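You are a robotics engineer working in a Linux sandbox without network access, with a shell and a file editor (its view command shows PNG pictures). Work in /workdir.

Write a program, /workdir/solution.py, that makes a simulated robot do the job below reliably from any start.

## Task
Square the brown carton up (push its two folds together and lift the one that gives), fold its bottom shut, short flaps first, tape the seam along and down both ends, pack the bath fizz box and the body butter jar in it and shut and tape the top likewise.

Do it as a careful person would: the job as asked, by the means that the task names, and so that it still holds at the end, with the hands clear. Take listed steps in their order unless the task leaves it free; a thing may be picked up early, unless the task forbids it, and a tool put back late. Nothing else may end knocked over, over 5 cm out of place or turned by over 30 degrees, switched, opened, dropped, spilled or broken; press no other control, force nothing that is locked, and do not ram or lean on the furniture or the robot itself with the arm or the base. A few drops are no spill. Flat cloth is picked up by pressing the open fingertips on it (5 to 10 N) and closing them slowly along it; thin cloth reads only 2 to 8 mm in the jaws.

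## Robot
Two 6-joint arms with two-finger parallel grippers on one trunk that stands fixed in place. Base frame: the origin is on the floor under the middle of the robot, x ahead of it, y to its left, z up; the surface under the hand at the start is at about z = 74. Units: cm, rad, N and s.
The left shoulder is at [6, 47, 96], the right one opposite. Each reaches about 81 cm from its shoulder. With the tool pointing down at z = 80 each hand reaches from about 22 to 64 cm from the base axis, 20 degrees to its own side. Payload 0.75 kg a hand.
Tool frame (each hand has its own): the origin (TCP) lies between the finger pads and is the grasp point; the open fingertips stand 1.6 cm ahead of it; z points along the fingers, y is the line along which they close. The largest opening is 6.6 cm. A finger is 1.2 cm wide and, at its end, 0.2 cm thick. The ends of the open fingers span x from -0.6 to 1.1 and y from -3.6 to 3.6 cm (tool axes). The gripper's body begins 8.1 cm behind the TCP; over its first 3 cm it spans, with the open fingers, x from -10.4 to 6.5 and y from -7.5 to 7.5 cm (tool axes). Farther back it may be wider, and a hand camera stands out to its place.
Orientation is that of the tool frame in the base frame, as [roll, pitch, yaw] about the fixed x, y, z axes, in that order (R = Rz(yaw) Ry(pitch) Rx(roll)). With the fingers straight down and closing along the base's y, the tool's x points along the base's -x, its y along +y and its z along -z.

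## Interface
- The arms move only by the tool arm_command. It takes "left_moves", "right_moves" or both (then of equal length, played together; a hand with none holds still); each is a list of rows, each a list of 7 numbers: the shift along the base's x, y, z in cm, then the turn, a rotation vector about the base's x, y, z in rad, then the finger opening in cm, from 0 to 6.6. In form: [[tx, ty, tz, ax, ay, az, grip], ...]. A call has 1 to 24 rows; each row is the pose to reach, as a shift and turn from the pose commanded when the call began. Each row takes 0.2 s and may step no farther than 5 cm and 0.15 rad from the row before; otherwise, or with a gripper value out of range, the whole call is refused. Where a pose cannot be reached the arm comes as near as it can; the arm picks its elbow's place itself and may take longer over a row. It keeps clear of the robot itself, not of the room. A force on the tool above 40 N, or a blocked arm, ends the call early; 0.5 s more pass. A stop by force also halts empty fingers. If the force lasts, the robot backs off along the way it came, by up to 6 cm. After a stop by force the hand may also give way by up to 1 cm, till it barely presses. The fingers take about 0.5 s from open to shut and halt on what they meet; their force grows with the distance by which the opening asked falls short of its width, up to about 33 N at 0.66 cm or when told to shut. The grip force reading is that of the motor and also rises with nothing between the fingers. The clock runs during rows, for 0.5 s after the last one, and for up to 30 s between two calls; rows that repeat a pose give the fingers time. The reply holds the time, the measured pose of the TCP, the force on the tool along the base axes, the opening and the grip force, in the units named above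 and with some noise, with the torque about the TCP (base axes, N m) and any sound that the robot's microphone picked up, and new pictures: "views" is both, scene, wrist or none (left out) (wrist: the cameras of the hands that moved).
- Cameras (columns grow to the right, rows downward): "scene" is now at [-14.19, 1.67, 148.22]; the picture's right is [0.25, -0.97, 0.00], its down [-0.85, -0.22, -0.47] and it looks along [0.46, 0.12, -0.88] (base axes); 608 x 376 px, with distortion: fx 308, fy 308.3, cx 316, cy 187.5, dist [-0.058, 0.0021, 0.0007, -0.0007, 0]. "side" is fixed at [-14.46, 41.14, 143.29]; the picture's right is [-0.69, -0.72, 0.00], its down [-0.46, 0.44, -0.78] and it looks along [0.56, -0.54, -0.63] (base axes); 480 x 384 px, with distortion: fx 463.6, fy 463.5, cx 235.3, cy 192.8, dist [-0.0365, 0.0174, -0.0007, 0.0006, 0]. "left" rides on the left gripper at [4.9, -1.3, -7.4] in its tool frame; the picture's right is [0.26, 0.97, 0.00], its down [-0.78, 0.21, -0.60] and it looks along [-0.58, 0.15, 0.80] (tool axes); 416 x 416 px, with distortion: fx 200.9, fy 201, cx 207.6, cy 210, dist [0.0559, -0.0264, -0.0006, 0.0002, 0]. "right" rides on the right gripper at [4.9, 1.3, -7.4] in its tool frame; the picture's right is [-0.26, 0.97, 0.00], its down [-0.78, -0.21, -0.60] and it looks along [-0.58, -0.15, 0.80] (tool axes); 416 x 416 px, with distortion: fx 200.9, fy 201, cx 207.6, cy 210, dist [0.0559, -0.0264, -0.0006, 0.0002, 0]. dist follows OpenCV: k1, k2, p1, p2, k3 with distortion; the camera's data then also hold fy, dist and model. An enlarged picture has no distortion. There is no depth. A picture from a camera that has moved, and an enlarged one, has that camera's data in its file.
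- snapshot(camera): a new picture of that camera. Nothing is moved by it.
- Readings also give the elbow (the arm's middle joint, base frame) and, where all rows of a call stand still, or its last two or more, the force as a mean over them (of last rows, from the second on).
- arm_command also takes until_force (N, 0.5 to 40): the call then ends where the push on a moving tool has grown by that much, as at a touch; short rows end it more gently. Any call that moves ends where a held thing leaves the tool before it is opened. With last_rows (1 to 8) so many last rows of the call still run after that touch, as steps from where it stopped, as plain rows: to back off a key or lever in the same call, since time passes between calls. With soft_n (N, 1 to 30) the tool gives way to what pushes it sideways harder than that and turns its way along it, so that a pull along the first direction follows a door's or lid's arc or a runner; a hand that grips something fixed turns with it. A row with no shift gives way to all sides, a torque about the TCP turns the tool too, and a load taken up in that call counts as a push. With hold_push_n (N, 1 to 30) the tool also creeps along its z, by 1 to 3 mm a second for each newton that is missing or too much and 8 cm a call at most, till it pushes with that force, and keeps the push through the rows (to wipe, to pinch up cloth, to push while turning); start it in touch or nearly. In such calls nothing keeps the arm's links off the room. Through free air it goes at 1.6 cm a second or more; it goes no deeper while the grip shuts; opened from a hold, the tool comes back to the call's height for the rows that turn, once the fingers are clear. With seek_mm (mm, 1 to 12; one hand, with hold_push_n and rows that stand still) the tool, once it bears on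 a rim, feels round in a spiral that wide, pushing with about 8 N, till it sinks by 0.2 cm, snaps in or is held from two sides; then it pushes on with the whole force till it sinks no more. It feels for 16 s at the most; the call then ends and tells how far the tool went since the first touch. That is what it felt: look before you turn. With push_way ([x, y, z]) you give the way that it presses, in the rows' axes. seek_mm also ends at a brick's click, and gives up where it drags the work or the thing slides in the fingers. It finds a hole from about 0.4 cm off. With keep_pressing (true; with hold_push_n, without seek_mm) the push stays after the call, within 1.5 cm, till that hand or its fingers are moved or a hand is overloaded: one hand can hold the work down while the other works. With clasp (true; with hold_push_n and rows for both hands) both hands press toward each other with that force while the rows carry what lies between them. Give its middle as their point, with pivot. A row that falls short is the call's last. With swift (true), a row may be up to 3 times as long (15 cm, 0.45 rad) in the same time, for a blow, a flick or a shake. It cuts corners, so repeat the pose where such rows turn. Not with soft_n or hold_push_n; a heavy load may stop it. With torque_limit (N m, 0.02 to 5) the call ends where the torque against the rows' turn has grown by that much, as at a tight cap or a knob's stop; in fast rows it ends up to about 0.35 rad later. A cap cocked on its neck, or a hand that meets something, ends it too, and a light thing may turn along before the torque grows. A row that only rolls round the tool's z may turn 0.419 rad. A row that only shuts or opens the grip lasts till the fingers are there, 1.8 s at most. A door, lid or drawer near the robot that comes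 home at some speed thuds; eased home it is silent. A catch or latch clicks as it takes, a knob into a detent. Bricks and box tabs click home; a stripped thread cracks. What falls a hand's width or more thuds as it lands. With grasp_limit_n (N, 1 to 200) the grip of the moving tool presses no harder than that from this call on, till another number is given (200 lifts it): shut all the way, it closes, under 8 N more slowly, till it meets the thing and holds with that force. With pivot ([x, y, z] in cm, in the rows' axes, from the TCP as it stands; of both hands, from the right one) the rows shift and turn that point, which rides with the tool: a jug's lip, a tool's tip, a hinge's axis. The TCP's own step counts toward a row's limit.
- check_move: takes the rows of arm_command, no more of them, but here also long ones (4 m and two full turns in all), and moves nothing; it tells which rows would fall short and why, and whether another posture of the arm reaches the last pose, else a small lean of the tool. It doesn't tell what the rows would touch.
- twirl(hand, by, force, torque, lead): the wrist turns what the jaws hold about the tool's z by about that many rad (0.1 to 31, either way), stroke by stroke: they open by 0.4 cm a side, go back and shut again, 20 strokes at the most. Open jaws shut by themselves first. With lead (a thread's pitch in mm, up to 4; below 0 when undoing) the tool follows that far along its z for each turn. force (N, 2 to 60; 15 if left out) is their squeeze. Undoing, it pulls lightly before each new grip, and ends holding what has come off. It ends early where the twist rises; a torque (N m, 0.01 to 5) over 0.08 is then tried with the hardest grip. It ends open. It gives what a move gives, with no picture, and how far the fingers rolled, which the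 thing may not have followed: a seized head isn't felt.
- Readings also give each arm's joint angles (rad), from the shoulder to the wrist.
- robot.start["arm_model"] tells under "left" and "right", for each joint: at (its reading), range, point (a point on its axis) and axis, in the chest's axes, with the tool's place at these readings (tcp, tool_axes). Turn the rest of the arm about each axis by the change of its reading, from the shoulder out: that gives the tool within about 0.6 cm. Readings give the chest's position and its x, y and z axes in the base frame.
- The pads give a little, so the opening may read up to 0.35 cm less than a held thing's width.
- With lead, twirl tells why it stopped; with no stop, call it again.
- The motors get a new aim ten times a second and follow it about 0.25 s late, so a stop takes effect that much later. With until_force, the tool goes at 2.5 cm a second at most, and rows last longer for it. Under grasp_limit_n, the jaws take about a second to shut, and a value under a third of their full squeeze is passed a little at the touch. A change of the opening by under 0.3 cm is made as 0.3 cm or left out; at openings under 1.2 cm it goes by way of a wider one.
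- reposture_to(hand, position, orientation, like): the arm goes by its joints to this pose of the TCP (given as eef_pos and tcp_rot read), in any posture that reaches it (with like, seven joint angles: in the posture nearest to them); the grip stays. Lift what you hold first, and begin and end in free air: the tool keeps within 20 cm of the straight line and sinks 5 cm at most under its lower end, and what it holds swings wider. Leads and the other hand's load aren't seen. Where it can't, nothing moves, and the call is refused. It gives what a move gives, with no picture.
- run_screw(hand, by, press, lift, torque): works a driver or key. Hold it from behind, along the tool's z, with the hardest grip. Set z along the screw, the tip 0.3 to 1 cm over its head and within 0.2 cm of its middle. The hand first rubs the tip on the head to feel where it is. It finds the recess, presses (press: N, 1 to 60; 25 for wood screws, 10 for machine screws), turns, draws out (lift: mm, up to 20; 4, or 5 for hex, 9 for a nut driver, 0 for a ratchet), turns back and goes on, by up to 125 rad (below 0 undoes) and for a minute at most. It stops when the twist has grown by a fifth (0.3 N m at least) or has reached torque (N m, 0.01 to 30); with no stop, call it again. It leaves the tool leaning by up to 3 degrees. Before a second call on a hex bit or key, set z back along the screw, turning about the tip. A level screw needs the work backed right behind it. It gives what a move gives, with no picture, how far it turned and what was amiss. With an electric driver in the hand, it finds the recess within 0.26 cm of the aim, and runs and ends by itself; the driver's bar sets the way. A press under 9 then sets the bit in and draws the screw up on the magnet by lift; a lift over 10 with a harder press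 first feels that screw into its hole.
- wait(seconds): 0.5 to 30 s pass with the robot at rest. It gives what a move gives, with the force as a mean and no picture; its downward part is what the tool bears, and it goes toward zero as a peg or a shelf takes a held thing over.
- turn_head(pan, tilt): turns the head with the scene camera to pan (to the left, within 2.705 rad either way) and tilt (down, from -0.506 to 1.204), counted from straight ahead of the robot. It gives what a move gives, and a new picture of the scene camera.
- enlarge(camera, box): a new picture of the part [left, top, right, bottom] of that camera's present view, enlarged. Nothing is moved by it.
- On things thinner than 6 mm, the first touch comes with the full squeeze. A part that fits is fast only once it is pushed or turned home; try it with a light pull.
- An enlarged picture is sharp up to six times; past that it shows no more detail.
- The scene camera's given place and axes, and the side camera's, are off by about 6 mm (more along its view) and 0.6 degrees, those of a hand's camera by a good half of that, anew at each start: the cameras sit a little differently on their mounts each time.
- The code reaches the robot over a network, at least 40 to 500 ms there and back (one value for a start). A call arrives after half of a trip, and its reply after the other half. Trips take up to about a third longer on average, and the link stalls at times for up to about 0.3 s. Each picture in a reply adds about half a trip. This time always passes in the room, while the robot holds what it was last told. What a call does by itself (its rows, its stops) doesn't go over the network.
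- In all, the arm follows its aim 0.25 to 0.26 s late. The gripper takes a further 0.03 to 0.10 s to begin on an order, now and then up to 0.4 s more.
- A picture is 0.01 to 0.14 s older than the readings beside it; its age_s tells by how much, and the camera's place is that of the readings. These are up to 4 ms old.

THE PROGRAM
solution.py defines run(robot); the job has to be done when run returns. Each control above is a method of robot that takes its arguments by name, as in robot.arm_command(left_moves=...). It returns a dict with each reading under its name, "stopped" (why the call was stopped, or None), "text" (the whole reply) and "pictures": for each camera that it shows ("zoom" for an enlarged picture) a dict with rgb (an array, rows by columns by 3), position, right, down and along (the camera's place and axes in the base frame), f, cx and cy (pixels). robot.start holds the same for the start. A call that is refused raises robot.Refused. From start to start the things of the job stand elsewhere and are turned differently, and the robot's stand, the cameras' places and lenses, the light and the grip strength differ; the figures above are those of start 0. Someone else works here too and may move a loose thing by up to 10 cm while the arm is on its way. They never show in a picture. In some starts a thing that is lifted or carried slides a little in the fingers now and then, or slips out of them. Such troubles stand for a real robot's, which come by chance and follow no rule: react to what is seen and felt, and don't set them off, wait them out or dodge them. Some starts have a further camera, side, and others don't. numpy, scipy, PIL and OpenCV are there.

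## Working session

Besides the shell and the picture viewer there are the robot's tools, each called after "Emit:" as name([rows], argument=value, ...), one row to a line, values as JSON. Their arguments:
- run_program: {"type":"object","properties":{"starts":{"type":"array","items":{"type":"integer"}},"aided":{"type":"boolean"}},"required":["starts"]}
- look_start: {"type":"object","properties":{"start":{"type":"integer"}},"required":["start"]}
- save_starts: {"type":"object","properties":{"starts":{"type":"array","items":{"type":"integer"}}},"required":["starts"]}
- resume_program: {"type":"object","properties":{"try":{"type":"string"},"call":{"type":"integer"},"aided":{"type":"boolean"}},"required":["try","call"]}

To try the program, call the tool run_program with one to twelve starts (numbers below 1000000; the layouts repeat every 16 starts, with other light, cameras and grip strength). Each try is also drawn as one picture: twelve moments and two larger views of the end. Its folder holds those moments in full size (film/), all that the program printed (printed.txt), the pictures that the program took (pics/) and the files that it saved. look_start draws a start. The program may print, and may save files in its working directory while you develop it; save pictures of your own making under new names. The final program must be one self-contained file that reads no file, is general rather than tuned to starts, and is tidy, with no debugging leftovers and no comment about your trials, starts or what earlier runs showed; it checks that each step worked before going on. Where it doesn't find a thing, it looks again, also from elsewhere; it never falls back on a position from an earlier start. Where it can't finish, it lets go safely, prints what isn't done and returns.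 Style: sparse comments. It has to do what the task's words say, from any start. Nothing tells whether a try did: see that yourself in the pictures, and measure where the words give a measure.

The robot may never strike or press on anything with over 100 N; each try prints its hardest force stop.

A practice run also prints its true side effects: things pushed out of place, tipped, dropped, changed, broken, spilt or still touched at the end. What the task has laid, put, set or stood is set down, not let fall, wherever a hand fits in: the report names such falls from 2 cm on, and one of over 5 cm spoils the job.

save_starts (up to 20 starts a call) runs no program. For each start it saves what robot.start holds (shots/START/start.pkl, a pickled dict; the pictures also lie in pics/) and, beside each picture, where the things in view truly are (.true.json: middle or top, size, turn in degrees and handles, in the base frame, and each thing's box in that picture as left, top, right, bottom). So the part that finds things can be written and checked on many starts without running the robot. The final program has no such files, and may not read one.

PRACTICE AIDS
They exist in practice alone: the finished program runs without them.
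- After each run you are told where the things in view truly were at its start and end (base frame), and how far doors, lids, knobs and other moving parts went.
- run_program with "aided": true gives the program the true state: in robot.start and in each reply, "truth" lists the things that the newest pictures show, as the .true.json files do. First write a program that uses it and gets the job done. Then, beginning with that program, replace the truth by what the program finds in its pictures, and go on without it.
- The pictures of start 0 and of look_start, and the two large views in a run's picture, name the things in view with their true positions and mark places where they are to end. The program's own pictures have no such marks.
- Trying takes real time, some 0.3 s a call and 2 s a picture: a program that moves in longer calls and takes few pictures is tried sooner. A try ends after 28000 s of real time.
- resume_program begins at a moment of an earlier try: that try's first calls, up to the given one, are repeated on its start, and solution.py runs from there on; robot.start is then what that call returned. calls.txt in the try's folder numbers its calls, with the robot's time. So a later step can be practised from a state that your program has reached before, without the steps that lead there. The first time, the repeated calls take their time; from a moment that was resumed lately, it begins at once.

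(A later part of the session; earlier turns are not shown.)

View /workdir/pics/lay.png

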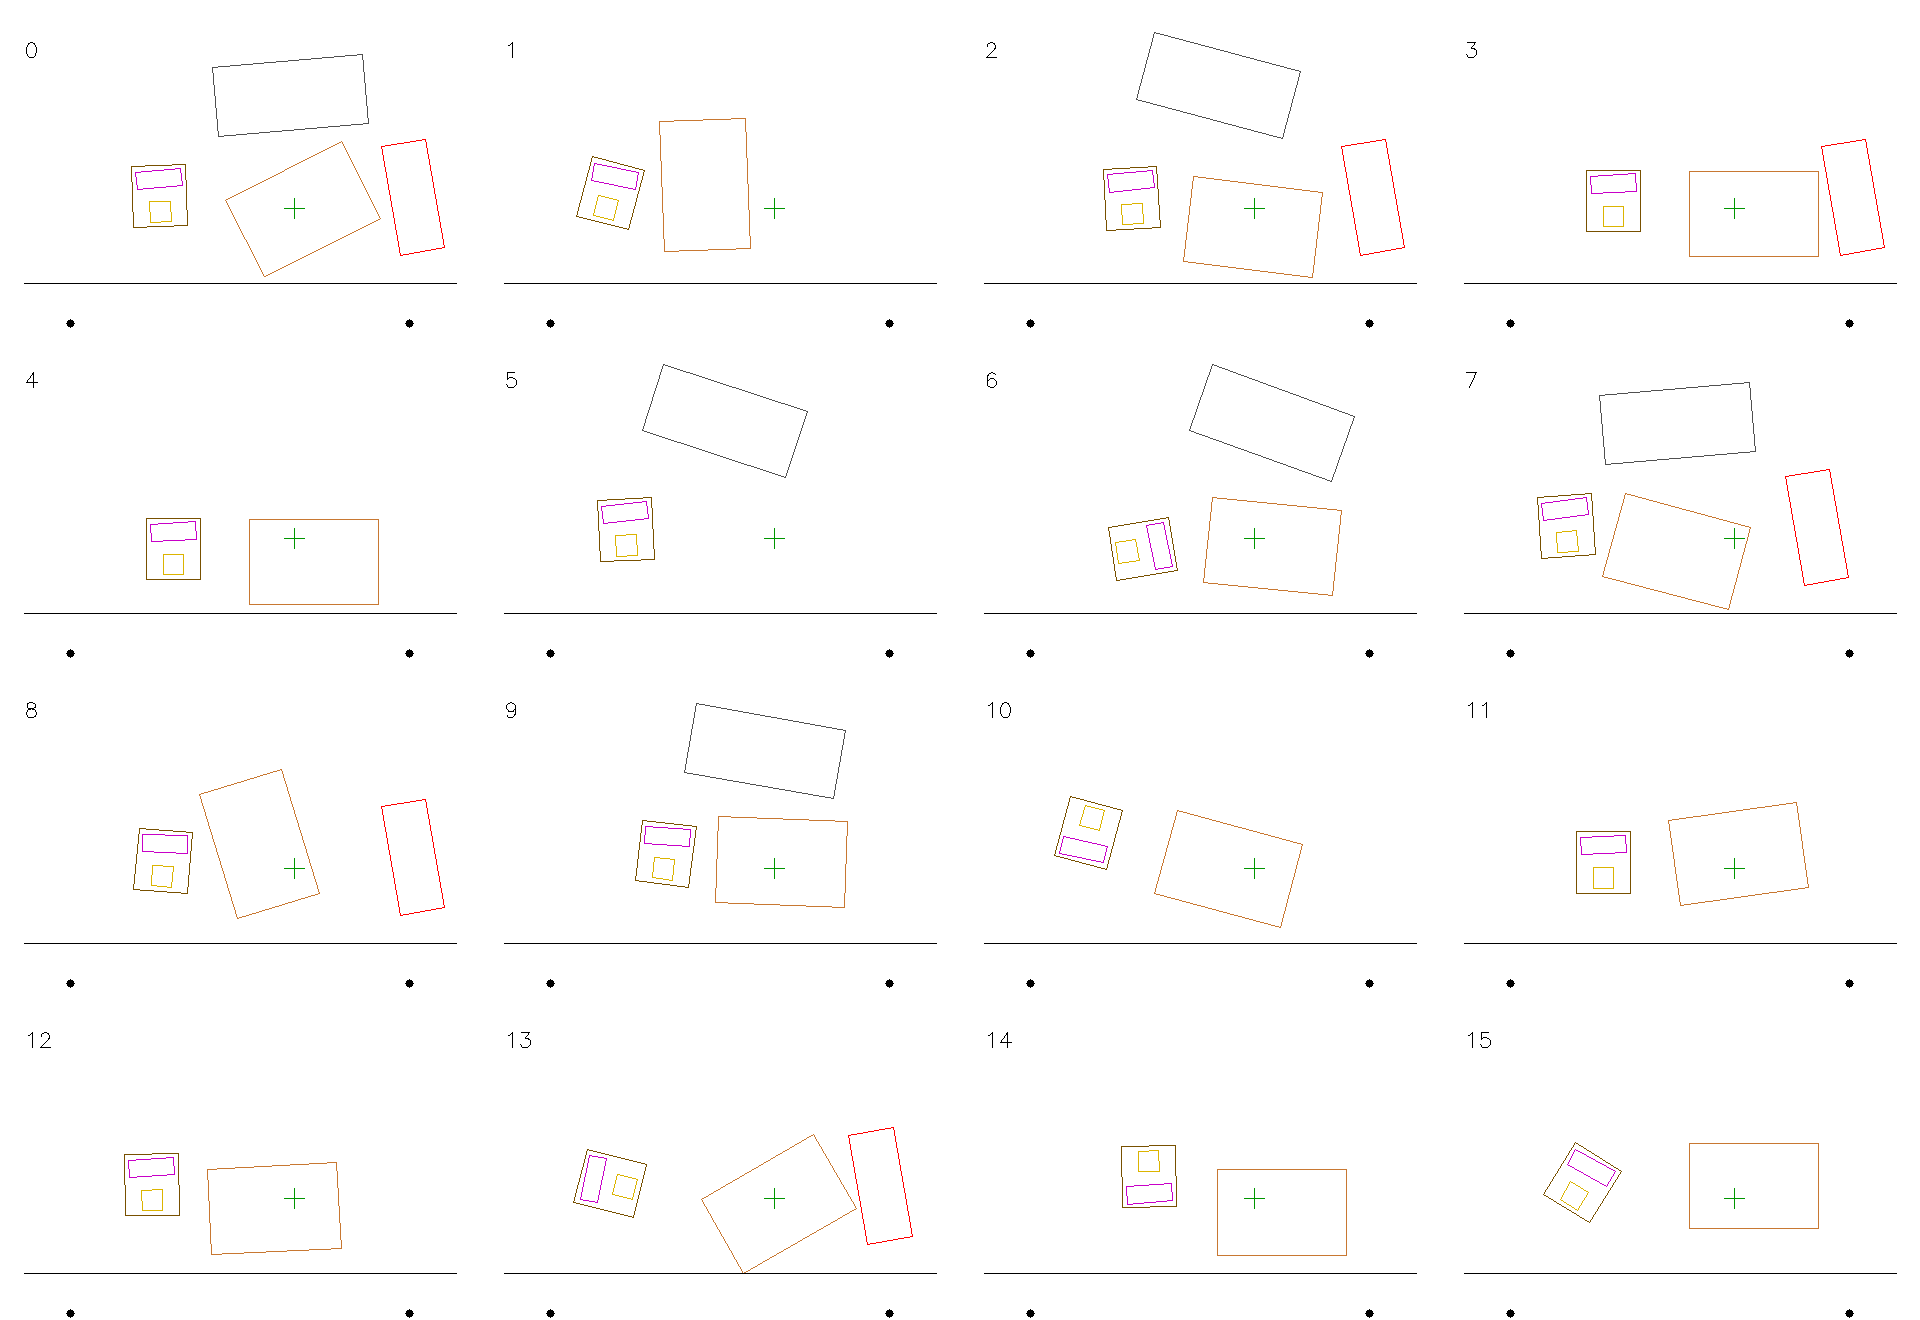

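```bash
cd /workdir && for r in runs/019_*; do echo $r; head -22 $r/log.txt | cut -c1-190; done; grep -h "skew\|free\|down\|squeeze" runs/029*/log.txt | cut -c1-190
```

```text
runs/019_start12
up t=17 c=35.2,-9.3,76.3 e1=0.05,-0.99,0.09 top=1.00,0.05,0.00 th=2 B[0 0 - 0] T[0 0 - 0] | l 34.8,8.3,74.7 e=0.6,0.6,0.3 F=-13,23,16 | r 36.4,-27.1,77.9 e=0.4,-0.8,-0.0 F=1,-13,-8 
up t=28 c=35.2,-9.0,76.3 e1=0.05,-0.99,0.09 top=1.00,0.05,0.00 th=2 B[0 0 - 0] T[0 0 - 0] | l 35.0,8.1,74.9 e=0.7,0.7,0.3 F=-12,26,19 | r 36.6,-26.9,77.9 e=0.5,-1.0,-0.1 F=-1,-15,-8 
up t=40 c=35.3,-10.1,74.6 e1=0.05,-1.00,0.00 top=1.00,0.05,-0.00 th=2 B[0 0 - 0] T[0 0 - 0] | l 34.6,7.8,74.4 e=0.3,0.1,0.1 F=-7,9,6 | r 36.2,-25.2,78.3 e=0.1,0.4,0.1 F=-0,-1,-8 
up t=52 c=35.4,-10.8,76.1 e1=0.05,-1.00,0.09 top=1.00,0.05,0.00 th=2 B[0 0 - 0] T[0 0 - 0] | l 35.1,6.3,74.9 e=0.6,0.8,0.3 F=-14,28,16 | r 36.7,-28.7,77.6 e=0.4,-0.9,-0.2 F=-1,-14,-8 
at (25, 0) t=58 c=35.5,-11.4,74.6 e1=0.04,-1.00,0.00 top=1.00,0.04,0.00 th=2 B[0 0 - 0] T[0 0 - 0] | l 35.0,6.3,74.7 e=0.5,0.0,0.4 F=-7,11,5 | r 36.2,-27.4,80.0 e=-0.0,0.2,0.1 F=-3,-0,-8 
at (40, 8) t=59 c=35.5,-11.4,74.6 e1=0.04,-1.00,0.00 top=1.00,0.04,0.00 th=2 B[0 0 - 0] T[0 0 - 0] | l 34.9,5.7,77.1 e=0.5,-0.1,0.3 F=-1,0,-8 | r 36.2,-27.2,81.6 e=-0.0,0.2,0.1 F=-2,-0,-8 
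at (60, 20) t=61 c=35.5,-11.4,74.6 e1=0.04,-1.00,0.00 top=1.00,0.04,0.00 th=2 B[0 0 - 0] T[0 0 - 0] | l 35.1,4.9,81.0 e=0.6,-0.0,0.3 F=1,-2,-8 | r 36.3,-26.2,83.3 e=0.1,0.3,0.1 F=-1,-1,-8 
at (75, 28) t=62 c=35.5,-11.4,74.6 e1=0.04,-1.00,0.00 top=1.00,0.04,0.00 th=2 B[0 0 - 0] T[0 0 - 0] | l 34.9,3.9,83.6 e=0.2,0.2,0.3 F=0,1,-6 | r 36.1,-25.0,84.6 e=-0.0,0.2,0.1 F=-1,-1,-8 
at (90, 37) t=64 c=35.5,-11.4,74.6 e1=0.04,-1.00,0.00 top=1.00,0.04,0.00 th=2 B[0 0 - 0] T[0 0 - 0] | l 34.9,2.2,86.3 e=0.2,0.1,0.2 F=0,1,-7 | r 35.9,-23.4,85.7 e=-0.1,0.3,0.2 F=-0,-2,-8 
at (105, 46) t=65 c=35.5,-11.4,74.6 e1=0.04,-1.00,0.00 top=1.00,0.04,0.00 th=2 B[0 0 - 0] T[0 0 - 0] | l 34.9,0.5,88.8 e=0.1,0.2,0.3 F=-2,-0,-8 | r 35.8,-21.7,86.6 e=-0.1,0.3,0.2 F=-1,1,-8 
at (120, 56) t=66 c=35.5,-11.4,74.6 e1=0.04,-1.00,0.00 top=1.00,0.04,0.00 th=2 B[0 0 - 0] T[0 0 - 0] | l 35.0,-1.5,91.2 e=0.1,0.2,0.4 F=-1,1,-6 | r 35.9,-19.7,87.2 e=0.0,0.2,0.1 F=-8,-6,2 
at (133, 66) t=68 c=35.5,-11.4,74.6 e1=0.04,-1.00,0.00 top=1.00,0.04,0.00 th=2 B[0 0 - 0] T[0 0 - 0] | l 35.3,-3.4,92.8 e=0.3,0.3,0.1 F=-8,12,-1 | r 35.7,-17.6,87.6 e=-0.0,0.2,0.2 F=-6,-5,2 
held t=79 c=35.5,-11.4,74.6 e1=0.04,-1.00,0.00 top=1.00,0.04,0.00 th=2 B[0 0 - 0] T[0 0 - 0] | l 35.4,-3.5,92.8 e=0.4,0.2,0.2 F=-9,12,-2 | r 35.8,-17.5,87.6 e=0.0,0.3,0.2 F=-7,-4,2 
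at (120, 68) t=80 c=35.5,-11.4,74.6 e1=0.04,-1.00,0.00 top=1.00,0.04,0.00 th=2 B[0 0 - 0] T[0 0 - 0] | l 35.3,-2.0,93.0 e=0.4,0.3,0.1 F=8,-12,-4 | r 35.7,-19.0,85.4 e=-0.1,0.1,0.0 F=2,3,4 
at (108, 72) t=82 c=35.5,-11.4,74.6 e1=0.04,-1.00,0.00 top=1.00,0.04,0.00 th=2 B[0 0 - 0] T[0 0 - 0] | l 35.2,-1.4,93.8 e=0.3,0.1,0.3 F=0,-0,-8 | r 35.9,-19.8,82.5 e=0.0,0.0,0.1 F=2,2,4 
at (100, 78) t=84 c=35.5,-11.4,74.6 e1=0.04,-1.00,0.00 top=1.00,0.04,0.00 th=2 B[0 0 - 0] T[0 0 - 0] | l 35.2,-1.3,94.1 e=0.3,0.3,0.1 F=-9,12,-2 | r 35.8,-19.7,79.2 e=-0.0,-0.1,-0.1 F=-5,0,4
at (97, 85) t=85 c=35.5,-11.4,74.6 e1=0.04,-1.00,0.00 top=1.00,0.04,0.00 th=2 B[0 0 - 0] T[0 0 - 0] | l 35.4,-2.2,94.4 e=0.4,0.3,0.0 F=-10,13,-2 | r 35.9,-18.6,77.1 e=0.1,0.3,0.2 F=-8,-2,7 
at (95, 91) t=86 c=35.5,-11.4,74.7 e1=0.04,-1.00,-0.04 top=1.00,0.04,0.00 th=2 B[0 0 - 0] T[0 0 - 0] | l 35.4,-3.1,94.6 e=0.4,0.4,0.2 F=-10,15,-3 | r 36.7,-17.8,75.9 e=0.9,0.3,0.8 F=-6,-4,17
released t=90 c=35.5,-11.4,74.6 e1=0.05,-1.00,0.00 top=1.00,0.05,0.00 th=2 B[0 0 - 0] T[0 0 - 0] | l 35.4,2.9,94.9 e=0.4,0.3,0.5 F=10,-13,0 | r 35.8,-22.1,77.0 e=0.1,0.1,-0.0 F=8,3,-10 
lying t=90 c=35.5,-11.4,74.6 e1=0.05,-1.00,0.00 top=1.00,0.05,0.00 th=2 B[0 0 - 0] T[0 0 - 0] | l 35.4,2.9,94.9 e=0.4,0.3,0.5 F=10,-13,0 | r 35.8,-22.1,77.0 e=0.1,0.1,-0.0 F=8,3,-10 
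CK lying 91.2
lying t=91 c=35.5,-11.4,74.6 e1=0.05,-1.00,0.00 top=1.00,0.05,0.00 th=2 B[0 0 - 0] T[0 0 - 0] | l 35.4,2.9,94.9 e=0.4,0.3,0.5 F=11,-14,0 | r 35.8,-22.1,77.0 e=0.1,0.1,-0.0 F=8,3,-11 
runs/019_start44
up t=15 c=35.2,-9.1,76.3 e1=0.05,-1.00,-0.00 top=1.00,0.05,-0.00 th=15 B[0 0 -0 0] T[0 0 -0 0] | l 34.7,8.5,74.4 e=0.5,0.7,-0.0 F=-12,22,13 | r 36.4,-26.9,77.9 e=0.4,-0.6,-0.1 F=-2,-10,-8 
at (25, 0) t=16 c=35.2,-8.8,77.3 e1=0.05,-1.00,-0.01 top=1.00,0.05,0.00 th=23 B[0 0 -0 0] T[0 0 -0 0] | l 34.7,8.5,74.4 e=0.5,0.3,0.1 F=4,-1,4 | r 36.3,-26.2,80.0 e=0.3,-0.5,0.0 F=-2,-9,-8 
at (40, 8) t=18 c=35.0,-8.7,79.0 e1=0.05,-0.99,-0.09 top=1.00,0.05,-0.00 th=35 B[0 0 -0 0] T[0 0 -0 0] | l 34.4,8.2,76.2 e=0.2,0.5,-0.6 F=0,6,-9 | r 36.3,-25.7,81.6 e=0.3,-0.2,0.1 F=-1,-7,-8
at (60, 20) t=19 c=35.0,-8.7,82.1 e1=0.04,-0.96,-0.29 top=1.00,0.04,-0.00 th=55 B[0 0 -0 0] T[0 0 -0 0] | l 34.7,7.2,80.4 e=0.4,0.4,-0.3 F=-1,5,-7 | r 36.1,-24.8,83.3 e=0.2,-0.2,0.1 F=-2,-6,
at (75, 28) t=20 c=35.0,-8.7,84.2 e1=0.04,-0.90,-0.43 top=1.00,0.04,-0.00 th=72 B[0 0 -0 0] T[0 0 -0 0] | l 34.8,6.0,83.2 e=0.5,0.4,-0.1 F=-2,11,-5 | r 36.1,-23.6,84.8 e=0.3,-0.2,0.3 F=-2,-8
at (90, 37) t=22 c=35.0,-8.8,86.5 e1=0.04,-0.82,-0.58 top=1.00,0.05,-0.00 th=90 B[0 0 -0 0] T[0 0 -0 0] | l 34.8,4.1,86.2 e=0.4,0.1,0.1 F=0,4,-4 | r 36.2,-21.9,86.2 e=0.4,-0.1,0.6 F=-2,-7,-1
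at (105, 46) t=23 c=35.0,-8.8,88.2 e1=0.04,-0.73,-0.68 top=1.00,0.06,0.00 th=106 B[0 0 -0 0] T[0 0 -0 0] | l 34.7,2.3,88.5 e=0.2,0.1,-0.1 F=2,1,-6 | r 36.0,-20.1,87.3 e=0.4,-0.0,0.8 F=-2,-7,
at (120, 56) t=24 c=35.1,-8.7,89.6 e1=0.04,-0.61,-0.79 top=1.00,0.06,-0.00 th=124 B[0 0 -0 0] T[0 0 -0 0] | l 34.7,0.2,90.7 e=0.1,0.1,-0.2 F=1,1,-7 | r 36.1,-17.7,88.0 e=0.5,0.2,1.0 F=-6,-10
at (133, 66) t=26 c=35.3,-8.7,90.5 e1=0.03,-0.51,-0.86 top=1.00,0.06,-0.00 th=135 B[0 0 -0 0] T[-0 0 -0 0] | l 35.0,-1.3,92.1 e=0.3,0.5,-0.5 F=-11,20,-0 | r 36.1,-16.1,88.3 e=0.6,-0.1,0.9 F=
held t=37 c=35.4,-8.7,90.5 e1=0.03,-0.50,-0.87 top=1.00,0.06,-0.00 th=135 B[-0 0 -0 0] T[-0 0 -0 0] | l 35.1,-1.4,92.3 e=0.4,0.4,-0.4 F=-9,18,2 | r 36.2,-16.1,88.2 e=0.7,-0.1,0.8 F=-9,-17,12
at (120, 68) t=38 c=35.4,-8.8,90.1 e1=0.03,-0.47,-0.88 top=1.00,0.06,0.00 th=124 B[-0 0 -0 0] T[-0 0 -0 0] | l 34.9,-0.2,92.7 e=0.3,0.2,-0.3 F=9,-12,-3 | r 36.2,-17.3,86.9 e=0.7,-0.1,1.5 F=-
at (108, 72) t=39 c=35.3,-9.1,88.6 e1=0.02,-0.31,-0.95 top=1.00,0.05,-0.00 th=108 B[-0 0 -0 0] T[-0 0 -0 0] | l 34.9,0.3,94.2 e=0.3,-0.0,0.8 F=-0,2,-3 | r 36.0,-18.3,82.6 e=0.4,-0.3,0.1 F=3,
at (100, 78) t=41 c=35.3,-9.3,87.2 e1=0.01,-0.21,-0.98 top=1.00,0.05,0.00 th=98 B[-0 0 -0 0] T[-0 0 -0 0] | l 34.9,0.1,94.9 e=0.3,-0.1,0.9 F=-8,12,5 | r 35.9,-18.3,79.2 e=0.3,-0.6,-0.0 F=-1,
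at (97, 85) t=42 c=35.5,-9.3,86.3 e1=0.01,-0.10,-1.00 top=1.00,0.07,-0.00 th=96 B[-0 0 -0 0] T[-0 0 -0 0] | l 35.0,-0.8,95.3 e=0.3,-0.1,0.9 F=-8,12,4 | r 36.0,-17.3,76.9 e=0.4,-0.3,-0.0 F=-7
at (95, 91) t=44 c=35.4,-9.3,85.4 e1=-0.00,0.02,-1.00 top=1.00,0.07,-0.00 th=95 B[-0 0 -0 0] T[-0 0 -0 0] | l 34.9,-1.9,95.5 e=0.2,-0.3,1.0 F=-8,11,5 | r 35.8,-16.3,74.9 e=0.4,0.0,-0.1 F=-4,
released t=47 c=35.2,-6.6,84.5 e1=0.02,-0.24,-0.97 top=1.00,0.06,0.00 th=76 B[-0 0 0 0] T[-0 0 0 0] | l 34.9,4.5,94.6 e=0.2,0.0,0.1 F=10,-13,0 | r 35.4,-20.2,76.9 e=-0.1,0.1,-0.1 F=7,4,-10 
lying t=47 c=35.2,-6.6,84.5 e1=0.02,-0.24,-0.97 top=1.00,0.06,0.00 th=76 B[-0 0 0 0] T[-0 0 0 0] | l 34.9,4.5,94.6 e=0.2,0.0,0.1 F=10,-13,0 | r 35.4,-20.2,76.9 e=-0.1,0.1,-0.1 F=7,4,-10 
CK lying 47.9
lying t=48 c=35.2,-6.6,84.5 e1=0.02,-0.24,-0.97 top=1.00,0.06,0.00 th=76 B[-0 0 0 0] T[-0 0 0 0] | l 34.9,4.5,94.6 e=0.2,0.1,0.1 F=11,-12,-0 | r 35.4,-20.2,76.9 e=-0.1,0.0,-0.1 F=7,4,-10 
rebent t=56 c=35.2,-6.6,84.5 e1=0.02,-0.24,-0.97 top=1.00,0.07,0.00 th=76 B[-0 0 - 0] T[-0 0 0 0] | l 34.6,9.5,95.3 e=-0.1,0.1,-0.0 F=7,-9,-5 | r 36.8,-22.6,96.9 e=-0.0,-0.0,-0.0 F=1,2,5 
beside t=60 c=35.2,-6.6,84.5 e1=0.02,-0.24,-0.97 top=1.00,0.06,0.00 th=76 B[-0 0 0 0] T[-0 0 0 0] | l 34.7,5.6,85.1 e=-0.3,0.0,-0.2 F=4,-3,4 | r 36.2,-18.7,85.1 e=-0.3,-0.0,-0.2 F=4,3,-1 
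squeeze -0.4 f=6 t=63 c=35.4,-6.8,84.7 e1=0.01,-0.16,-0.99 top=1.00,0.07,0.00 th=81 B[-0 0 0 0] T[-0 0 0 0] | l 35.3,1.3,85.1 e=0.1,0.1,-0.2 F=-3,10,8 | r 36.5,-14.6,85.1 e=0.2,-0.3,-0.2 F=-
runs/019_start60
up t=16 c=35.3,-9.3,76.2 e1=0.05,-1.00,-0.00 top=1.00,0.05,0.00 th=14 B[0 0 - 0] T[0 0 - 0] | l 34.5,8.3,74.4 e=0.3,0.6,-0.0 F=-13,22,14 | r 36.4,-27.1,77.7 e=0.4,-0.7,-0.2 F=-2,-11,-7 
at (25, 0) t=18 c=35.3,-9.0,77.3 e1=0.05,-1.00,-0.00 top=1.00,0.05,0.00 th=22 B[0 0 - 0] T[0 0 - 0] | l 34.5,8.3,74.4 e=0.4,0.2,0.1 F=6,-2,4 | r 36.4,-26.5,79.8 e=0.4,-0.6,-0.1 F=-2,-12,-6 
at (40, 8) t=19 c=35.2,-8.7,79.0 e1=0.05,-1.00,-0.08 top=1.00,0.05,-0.00 th=34 B[0 0 - 0] T[0 0 - 0] | l 34.4,8.2,76.1 e=0.3,0.6,-0.6 F=-0,6,-9 | r 36.1,-25.9,81.3 e=0.2,-0.3,-0.2 F=-2,-6,-7
at (60, 20) t=21 c=35.2,-8.8,82.0 e1=0.04,-0.96,-0.29 top=1.00,0.05,0.00 th=55 B[0 0 - 0] T[0 0 - 0] | l 34.7,7.1,80.5 e=0.4,0.4,-0.2 F=0,5,-7 | r 36.2,-24.9,83.2 e=0.3,-0.3,0.0 F=-2,-7,-7 
at (75, 28) t=22 c=35.3,-8.9,84.3 e1=0.04,-0.90,-0.43 top=1.00,0.05,-0.00 th=72 B[0 0 - 0] T[0 0 - 0] | l 34.7,5.8,83.3 e=0.4,0.4,-0.0 F=-2,8,-5 | r 36.2,-23.8,84.8 e=0.4,-0.3,0.2 F=-2,-6,-5
at (90, 37) t=24 c=35.3,-8.8,86.5 e1=0.04,-0.82,-0.57 top=1.00,0.05,0.00 th=90 B[0 0 - 0] T[0 0 - 0] | l 34.7,4.0,86.2 e=0.3,0.1,0.1 F=-0,6,-5 | r 36.2,-22.0,86.2 e=0.4,-0.1,0.7 F=-3,-7,-2 
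at (105, 46) t=25 c=35.2,-8.9,88.1 e1=0.05,-0.73,-0.68 top=1.00,0.06,-0.00 th=106 B[-0 0 - 0] T[-0 0 - 0] | l 34.7,2.2,88.5 e=0.2,0.1,-0.1 F=-0,2,-8 | r 36.1,-20.2,87.3 e=0.4,-0.0,0.8 F=-2,-
at (120, 56) t=27 c=35.4,-8.9,89.7 e1=0.04,-0.60,-0.80 top=1.00,0.07,0.00 th=124 B[-0 0 - 0] T[-0 0 - 0] | l 34.7,-0.0,90.9 e=0.1,-0.1,-0.0 F=-0,1,-8 | r 36.2,-18.0,87.9 e=0.6,0.1,0.9 F=-7,-
at (133, 66) t=28 c=35.6,-8.8,90.5 e1=0.02,-0.50,-0.86 top=1.00,0.07,-0.01 th=135 B[-0 0 - 0] T[-0 0 - 0] | l 35.2,-1.5,92.2 e=0.5,0.4,-0.4 F=-10,20,-1 | r 36.2,-16.3,88.3 e=0.8,-0.2,0.9 F=-
held t=40 c=35.7,-8.9,90.5 e1=0.03,-0.49,-0.87 top=1.00,0.06,-0.00 th=135 B[-0 0 -0 0] T[-0 0 -0 0] | l 35.2,-1.6,92.4 e=0.5,0.3,-0.3 F=-7,17,3 | r 36.3,-16.3,88.2 e=0.8,-0.2,0.8 F=-8,-18,14
at (120, 68) t=41 c=36.0,-8.9,90.1 e1=0.02,-0.46,-0.89 top=1.00,0.06,-0.00 th=124 B[-0 0 -0 0] T[-0 0 -0 0] | l 34.9,-0.3,92.7 e=0.2,0.2,-0.2 F=10,-12,-3 | r 36.5,-17.4,86.9 e=0.9,-0.1,1.4 F
at (108, 72) t=43 c=35.7,-9.2,88.6 e1=0.01,-0.30,-0.95 top=1.00,0.03,0.00 th=107 B[-0 0 -0 0] T[-0 0 -0 0] | l 34.9,0.2,94.2 e=0.3,-0.0,0.8 F=-0,2,-3 | r 36.0,-18.5,82.4 e=0.4,-0.4,0.0 F=4,-
at (100, 78) t=44 c=35.8,-9.3,87.1 e1=0.01,-0.22,-0.98 top=1.00,0.03,0.00 th=98 B[-0 0 -0 0] T[-0 0 -0 0] | l 34.9,0.1,94.8 e=0.3,-0.1,0.8 F=-8,12,4 | r 36.0,-18.4,79.1 e=0.4,-0.6,-0.2 F=1,-
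at (97, 85) t=46 c=35.9,-9.4,86.3 e1=0.00,-0.10,-0.99 top=1.00,0.05,-0.00 th=96 B[-0 0 -0 0] T[-0 0 -0 0] | l 34.9,-0.9,95.3 e=0.3,-0.1,0.9 F=-8,11,4 | r 36.0,-17.5,76.8 e=0.4,-0.4,-0.1 F=-8
at (95, 91) t=47 c=36.0,-9.4,85.3 e1=-0.00,0.01,-1.00 top=1.00,0.07,0.00 th=94 B[-0 0 -0 0] T[-0 0 -0 0] | l 34.9,-1.9,95.5 e=0.2,-0.2,1.0 F=-8,12,5 | r 35.8,-16.5,74.8 e=0.4,-0.1,-0.2 F=-7,
released t=50 c=35.8,-6.4,84.4 e1=0.02,-0.28,-0.96 top=1.00,0.07,-0.00 th=74 B[-0 0 0 0] T[-0 0 1 0] | l 34.8,4.3,94.5 e=0.1,-0.0,0.0 F=11,-12,-0 | r 35.4,-20.4,76.9 e=-0.0,0.0,-0.2 F=8,3,-1
lying t=50 c=35.8,-6.4,84.4 e1=0.02,-0.28,-0.96 top=1.00,0.07,-0.00 th=74 B[-0 0 0 0] T[-0 0 1 0] | l 34.8,4.3,94.5 e=0.1,-0.0,0.0 F=11,-12,-0 | r 35.4,-20.4,76.9 e=-0.0,0.0,-0.2 F=8,3,-10 
CK lying 52.0
lying t=52 c=35.8,-6.4,84.4 e1=0.02,-0.28,-0.96 top=1.00,0.07,-0.00 th=74 B[-0 0 0 0] T[-0 0 1 0] | l 34.8,4.3,94.5 e=0.1,-0.0,0.0 F=11,-12,1 | r 35.4,-20.4,76.9 e=-0.0,0.0,-0.2 F=8,4,-10 
rebent t=61 c=35.8,-6.4,84.4 e1=0.02,-0.28,-0.96 top=1.00,0.07,0.00 th=74 B[-0 0 - 0] T[-0 0 1 0] | l 35.0,9.7,95.3 e=-0.1,-0.0,0.1 F=5,-6,-5 | r 37.3,-22.5,96.8 e=0.0,-0.0,0.0 F=1,2,4 
beside t=65 c=35.8,-6.4,84.4 e1=0.02,-0.28,-0.96 top=1.00,0.07,-0.00 th=74 B[-0 0 0 0] T[-0 0 1 0] | l 35.1,5.6,85.0 e=-0.4,-0.1,-0.3 F=4,-4,-3 | r 36.8,-18.5,85.1 e=-0.3,-0.1,-0.2 F=4,2,2 
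squeeze -0.4 f=10 t=68 c=36.1,-6.7,84.7 e1=0.01,-0.17,-0.99 top=1.00,0.07,-0.00 th=80 B[-0 0 0 0] T[-0 0 1 0] | l 36.0,1.5,84.9 e=0.1,0.1,-0.3 F=-6,11,9 | r 37.0,-14.5,85.1 e=0.2,-0.4,-0.2 F
squeeze -0.4 f=12 t=62 c=35.4,-6.6,84.9 e1=-0.00,0.00,-1.00 top=1.00,0.07,-0.00 th=90 B[-0 0 0 0] T[-0 0 0 0] | l 33.1,0.8,87.3 e=0.1,0.0,-0.0 F=-8,14,8 | r 34.1,-14.3,87.2 e=0.2,-0.1,-0.1 F
squeeze -0.7 f=26 t=63 c=35.5,-6.7,84.9 e1=-0.00,0.00,-1.00 top=1.00,0.08,-0.00 th=90 B[-0 0 0 0] T[-0 0 0 0] | l 33.2,0.7,87.3 e=0.2,0.3,-0.1 F=-10,20,11 | r 34.4,-14.3,87.2 e=0.5,-0.5,-0.2
down t=72 c=33.0,-5.8,86.7 e1=-0.98,0.22,-0.00 top=-0.01,-0.04,-1.00 th=86 B[-0 0 0 0] T[-0 0 0 0] | l 37.3,1.0,87.8 e=0.7,0.6,-0.3 F=-8,14,7 | r 33.1,-13.7,87.7 e=-0.1,-0.1,-0.3 F=-8,-12,8 
skew -0.9 t=73 c=32.8,-5.9,86.5 e1=-0.97,0.22,0.01 top=-0.02,-0.04,-1.00 th=91 B[-0 0 0 0] T[-0 0 0 0] | l 36.7,1.0,87.6 e=0.4,0.6,-0.5 F=12,-1,-10 | r 33.6,-13.9,87.6 e=-0.1,-0.2,-0.5 F=-8,
skew -0.6 t=74 c=32.8,-5.9,86.7 e1=-0.97,0.23,0.00 top=-0.01,-0.02,-1.00 th=91 B[-0 0 0 0] T[-0 0 0 0] | l 36.7,0.9,87.9 e=0.3,0.5,-0.1 F=-4,8,-2 | r 33.4,-13.9,87.6 e=-0.1,-0.3,-0.5 F=4,-5,
skew -0.3 t=74 c=32.8,-5.9,86.7 e1=-0.97,0.23,0.00 top=-0.00,-0.00,-1.00 th=89 B[-0 0 0 0] T[-0 0 0 0] | l 37.0,0.9,88.1 e=0.5,0.5,0.0 F=-8,12,6 | r 33.2,-13.8,87.5 e=-0.1,-0.2,-0.5 F=4,-4,-
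skew -0.5 t=75 c=32.8,-5.9,86.7 e1=-0.97,0.23,0.00 top=-0.01,-0.02,-1.00 th=90 B[-0 0 0 0] T[-0 0 0 0] | l 36.8,1.0,87.9 e=0.4,0.6,-0.2 F=8,1,-2 | r 33.3,-13.8,87.6 e=-0.2,-0.2,-0.5 F=-8,-8,
free t=77 c=32.9,-6.0,85.9 e1=-0.97,0.23,0.00 top=-0.00,0.00,-1.00 th=90 B[-0 0 0 0] T[0 0 0 0] | l 37.0,4.1,87.3 e=-0.3,0.1,-0.3 F=10,-6,-11 | r 32.3,-17.3,87.5 e=-0.2,-0.1,-0.2 F=5,4,-11 
```

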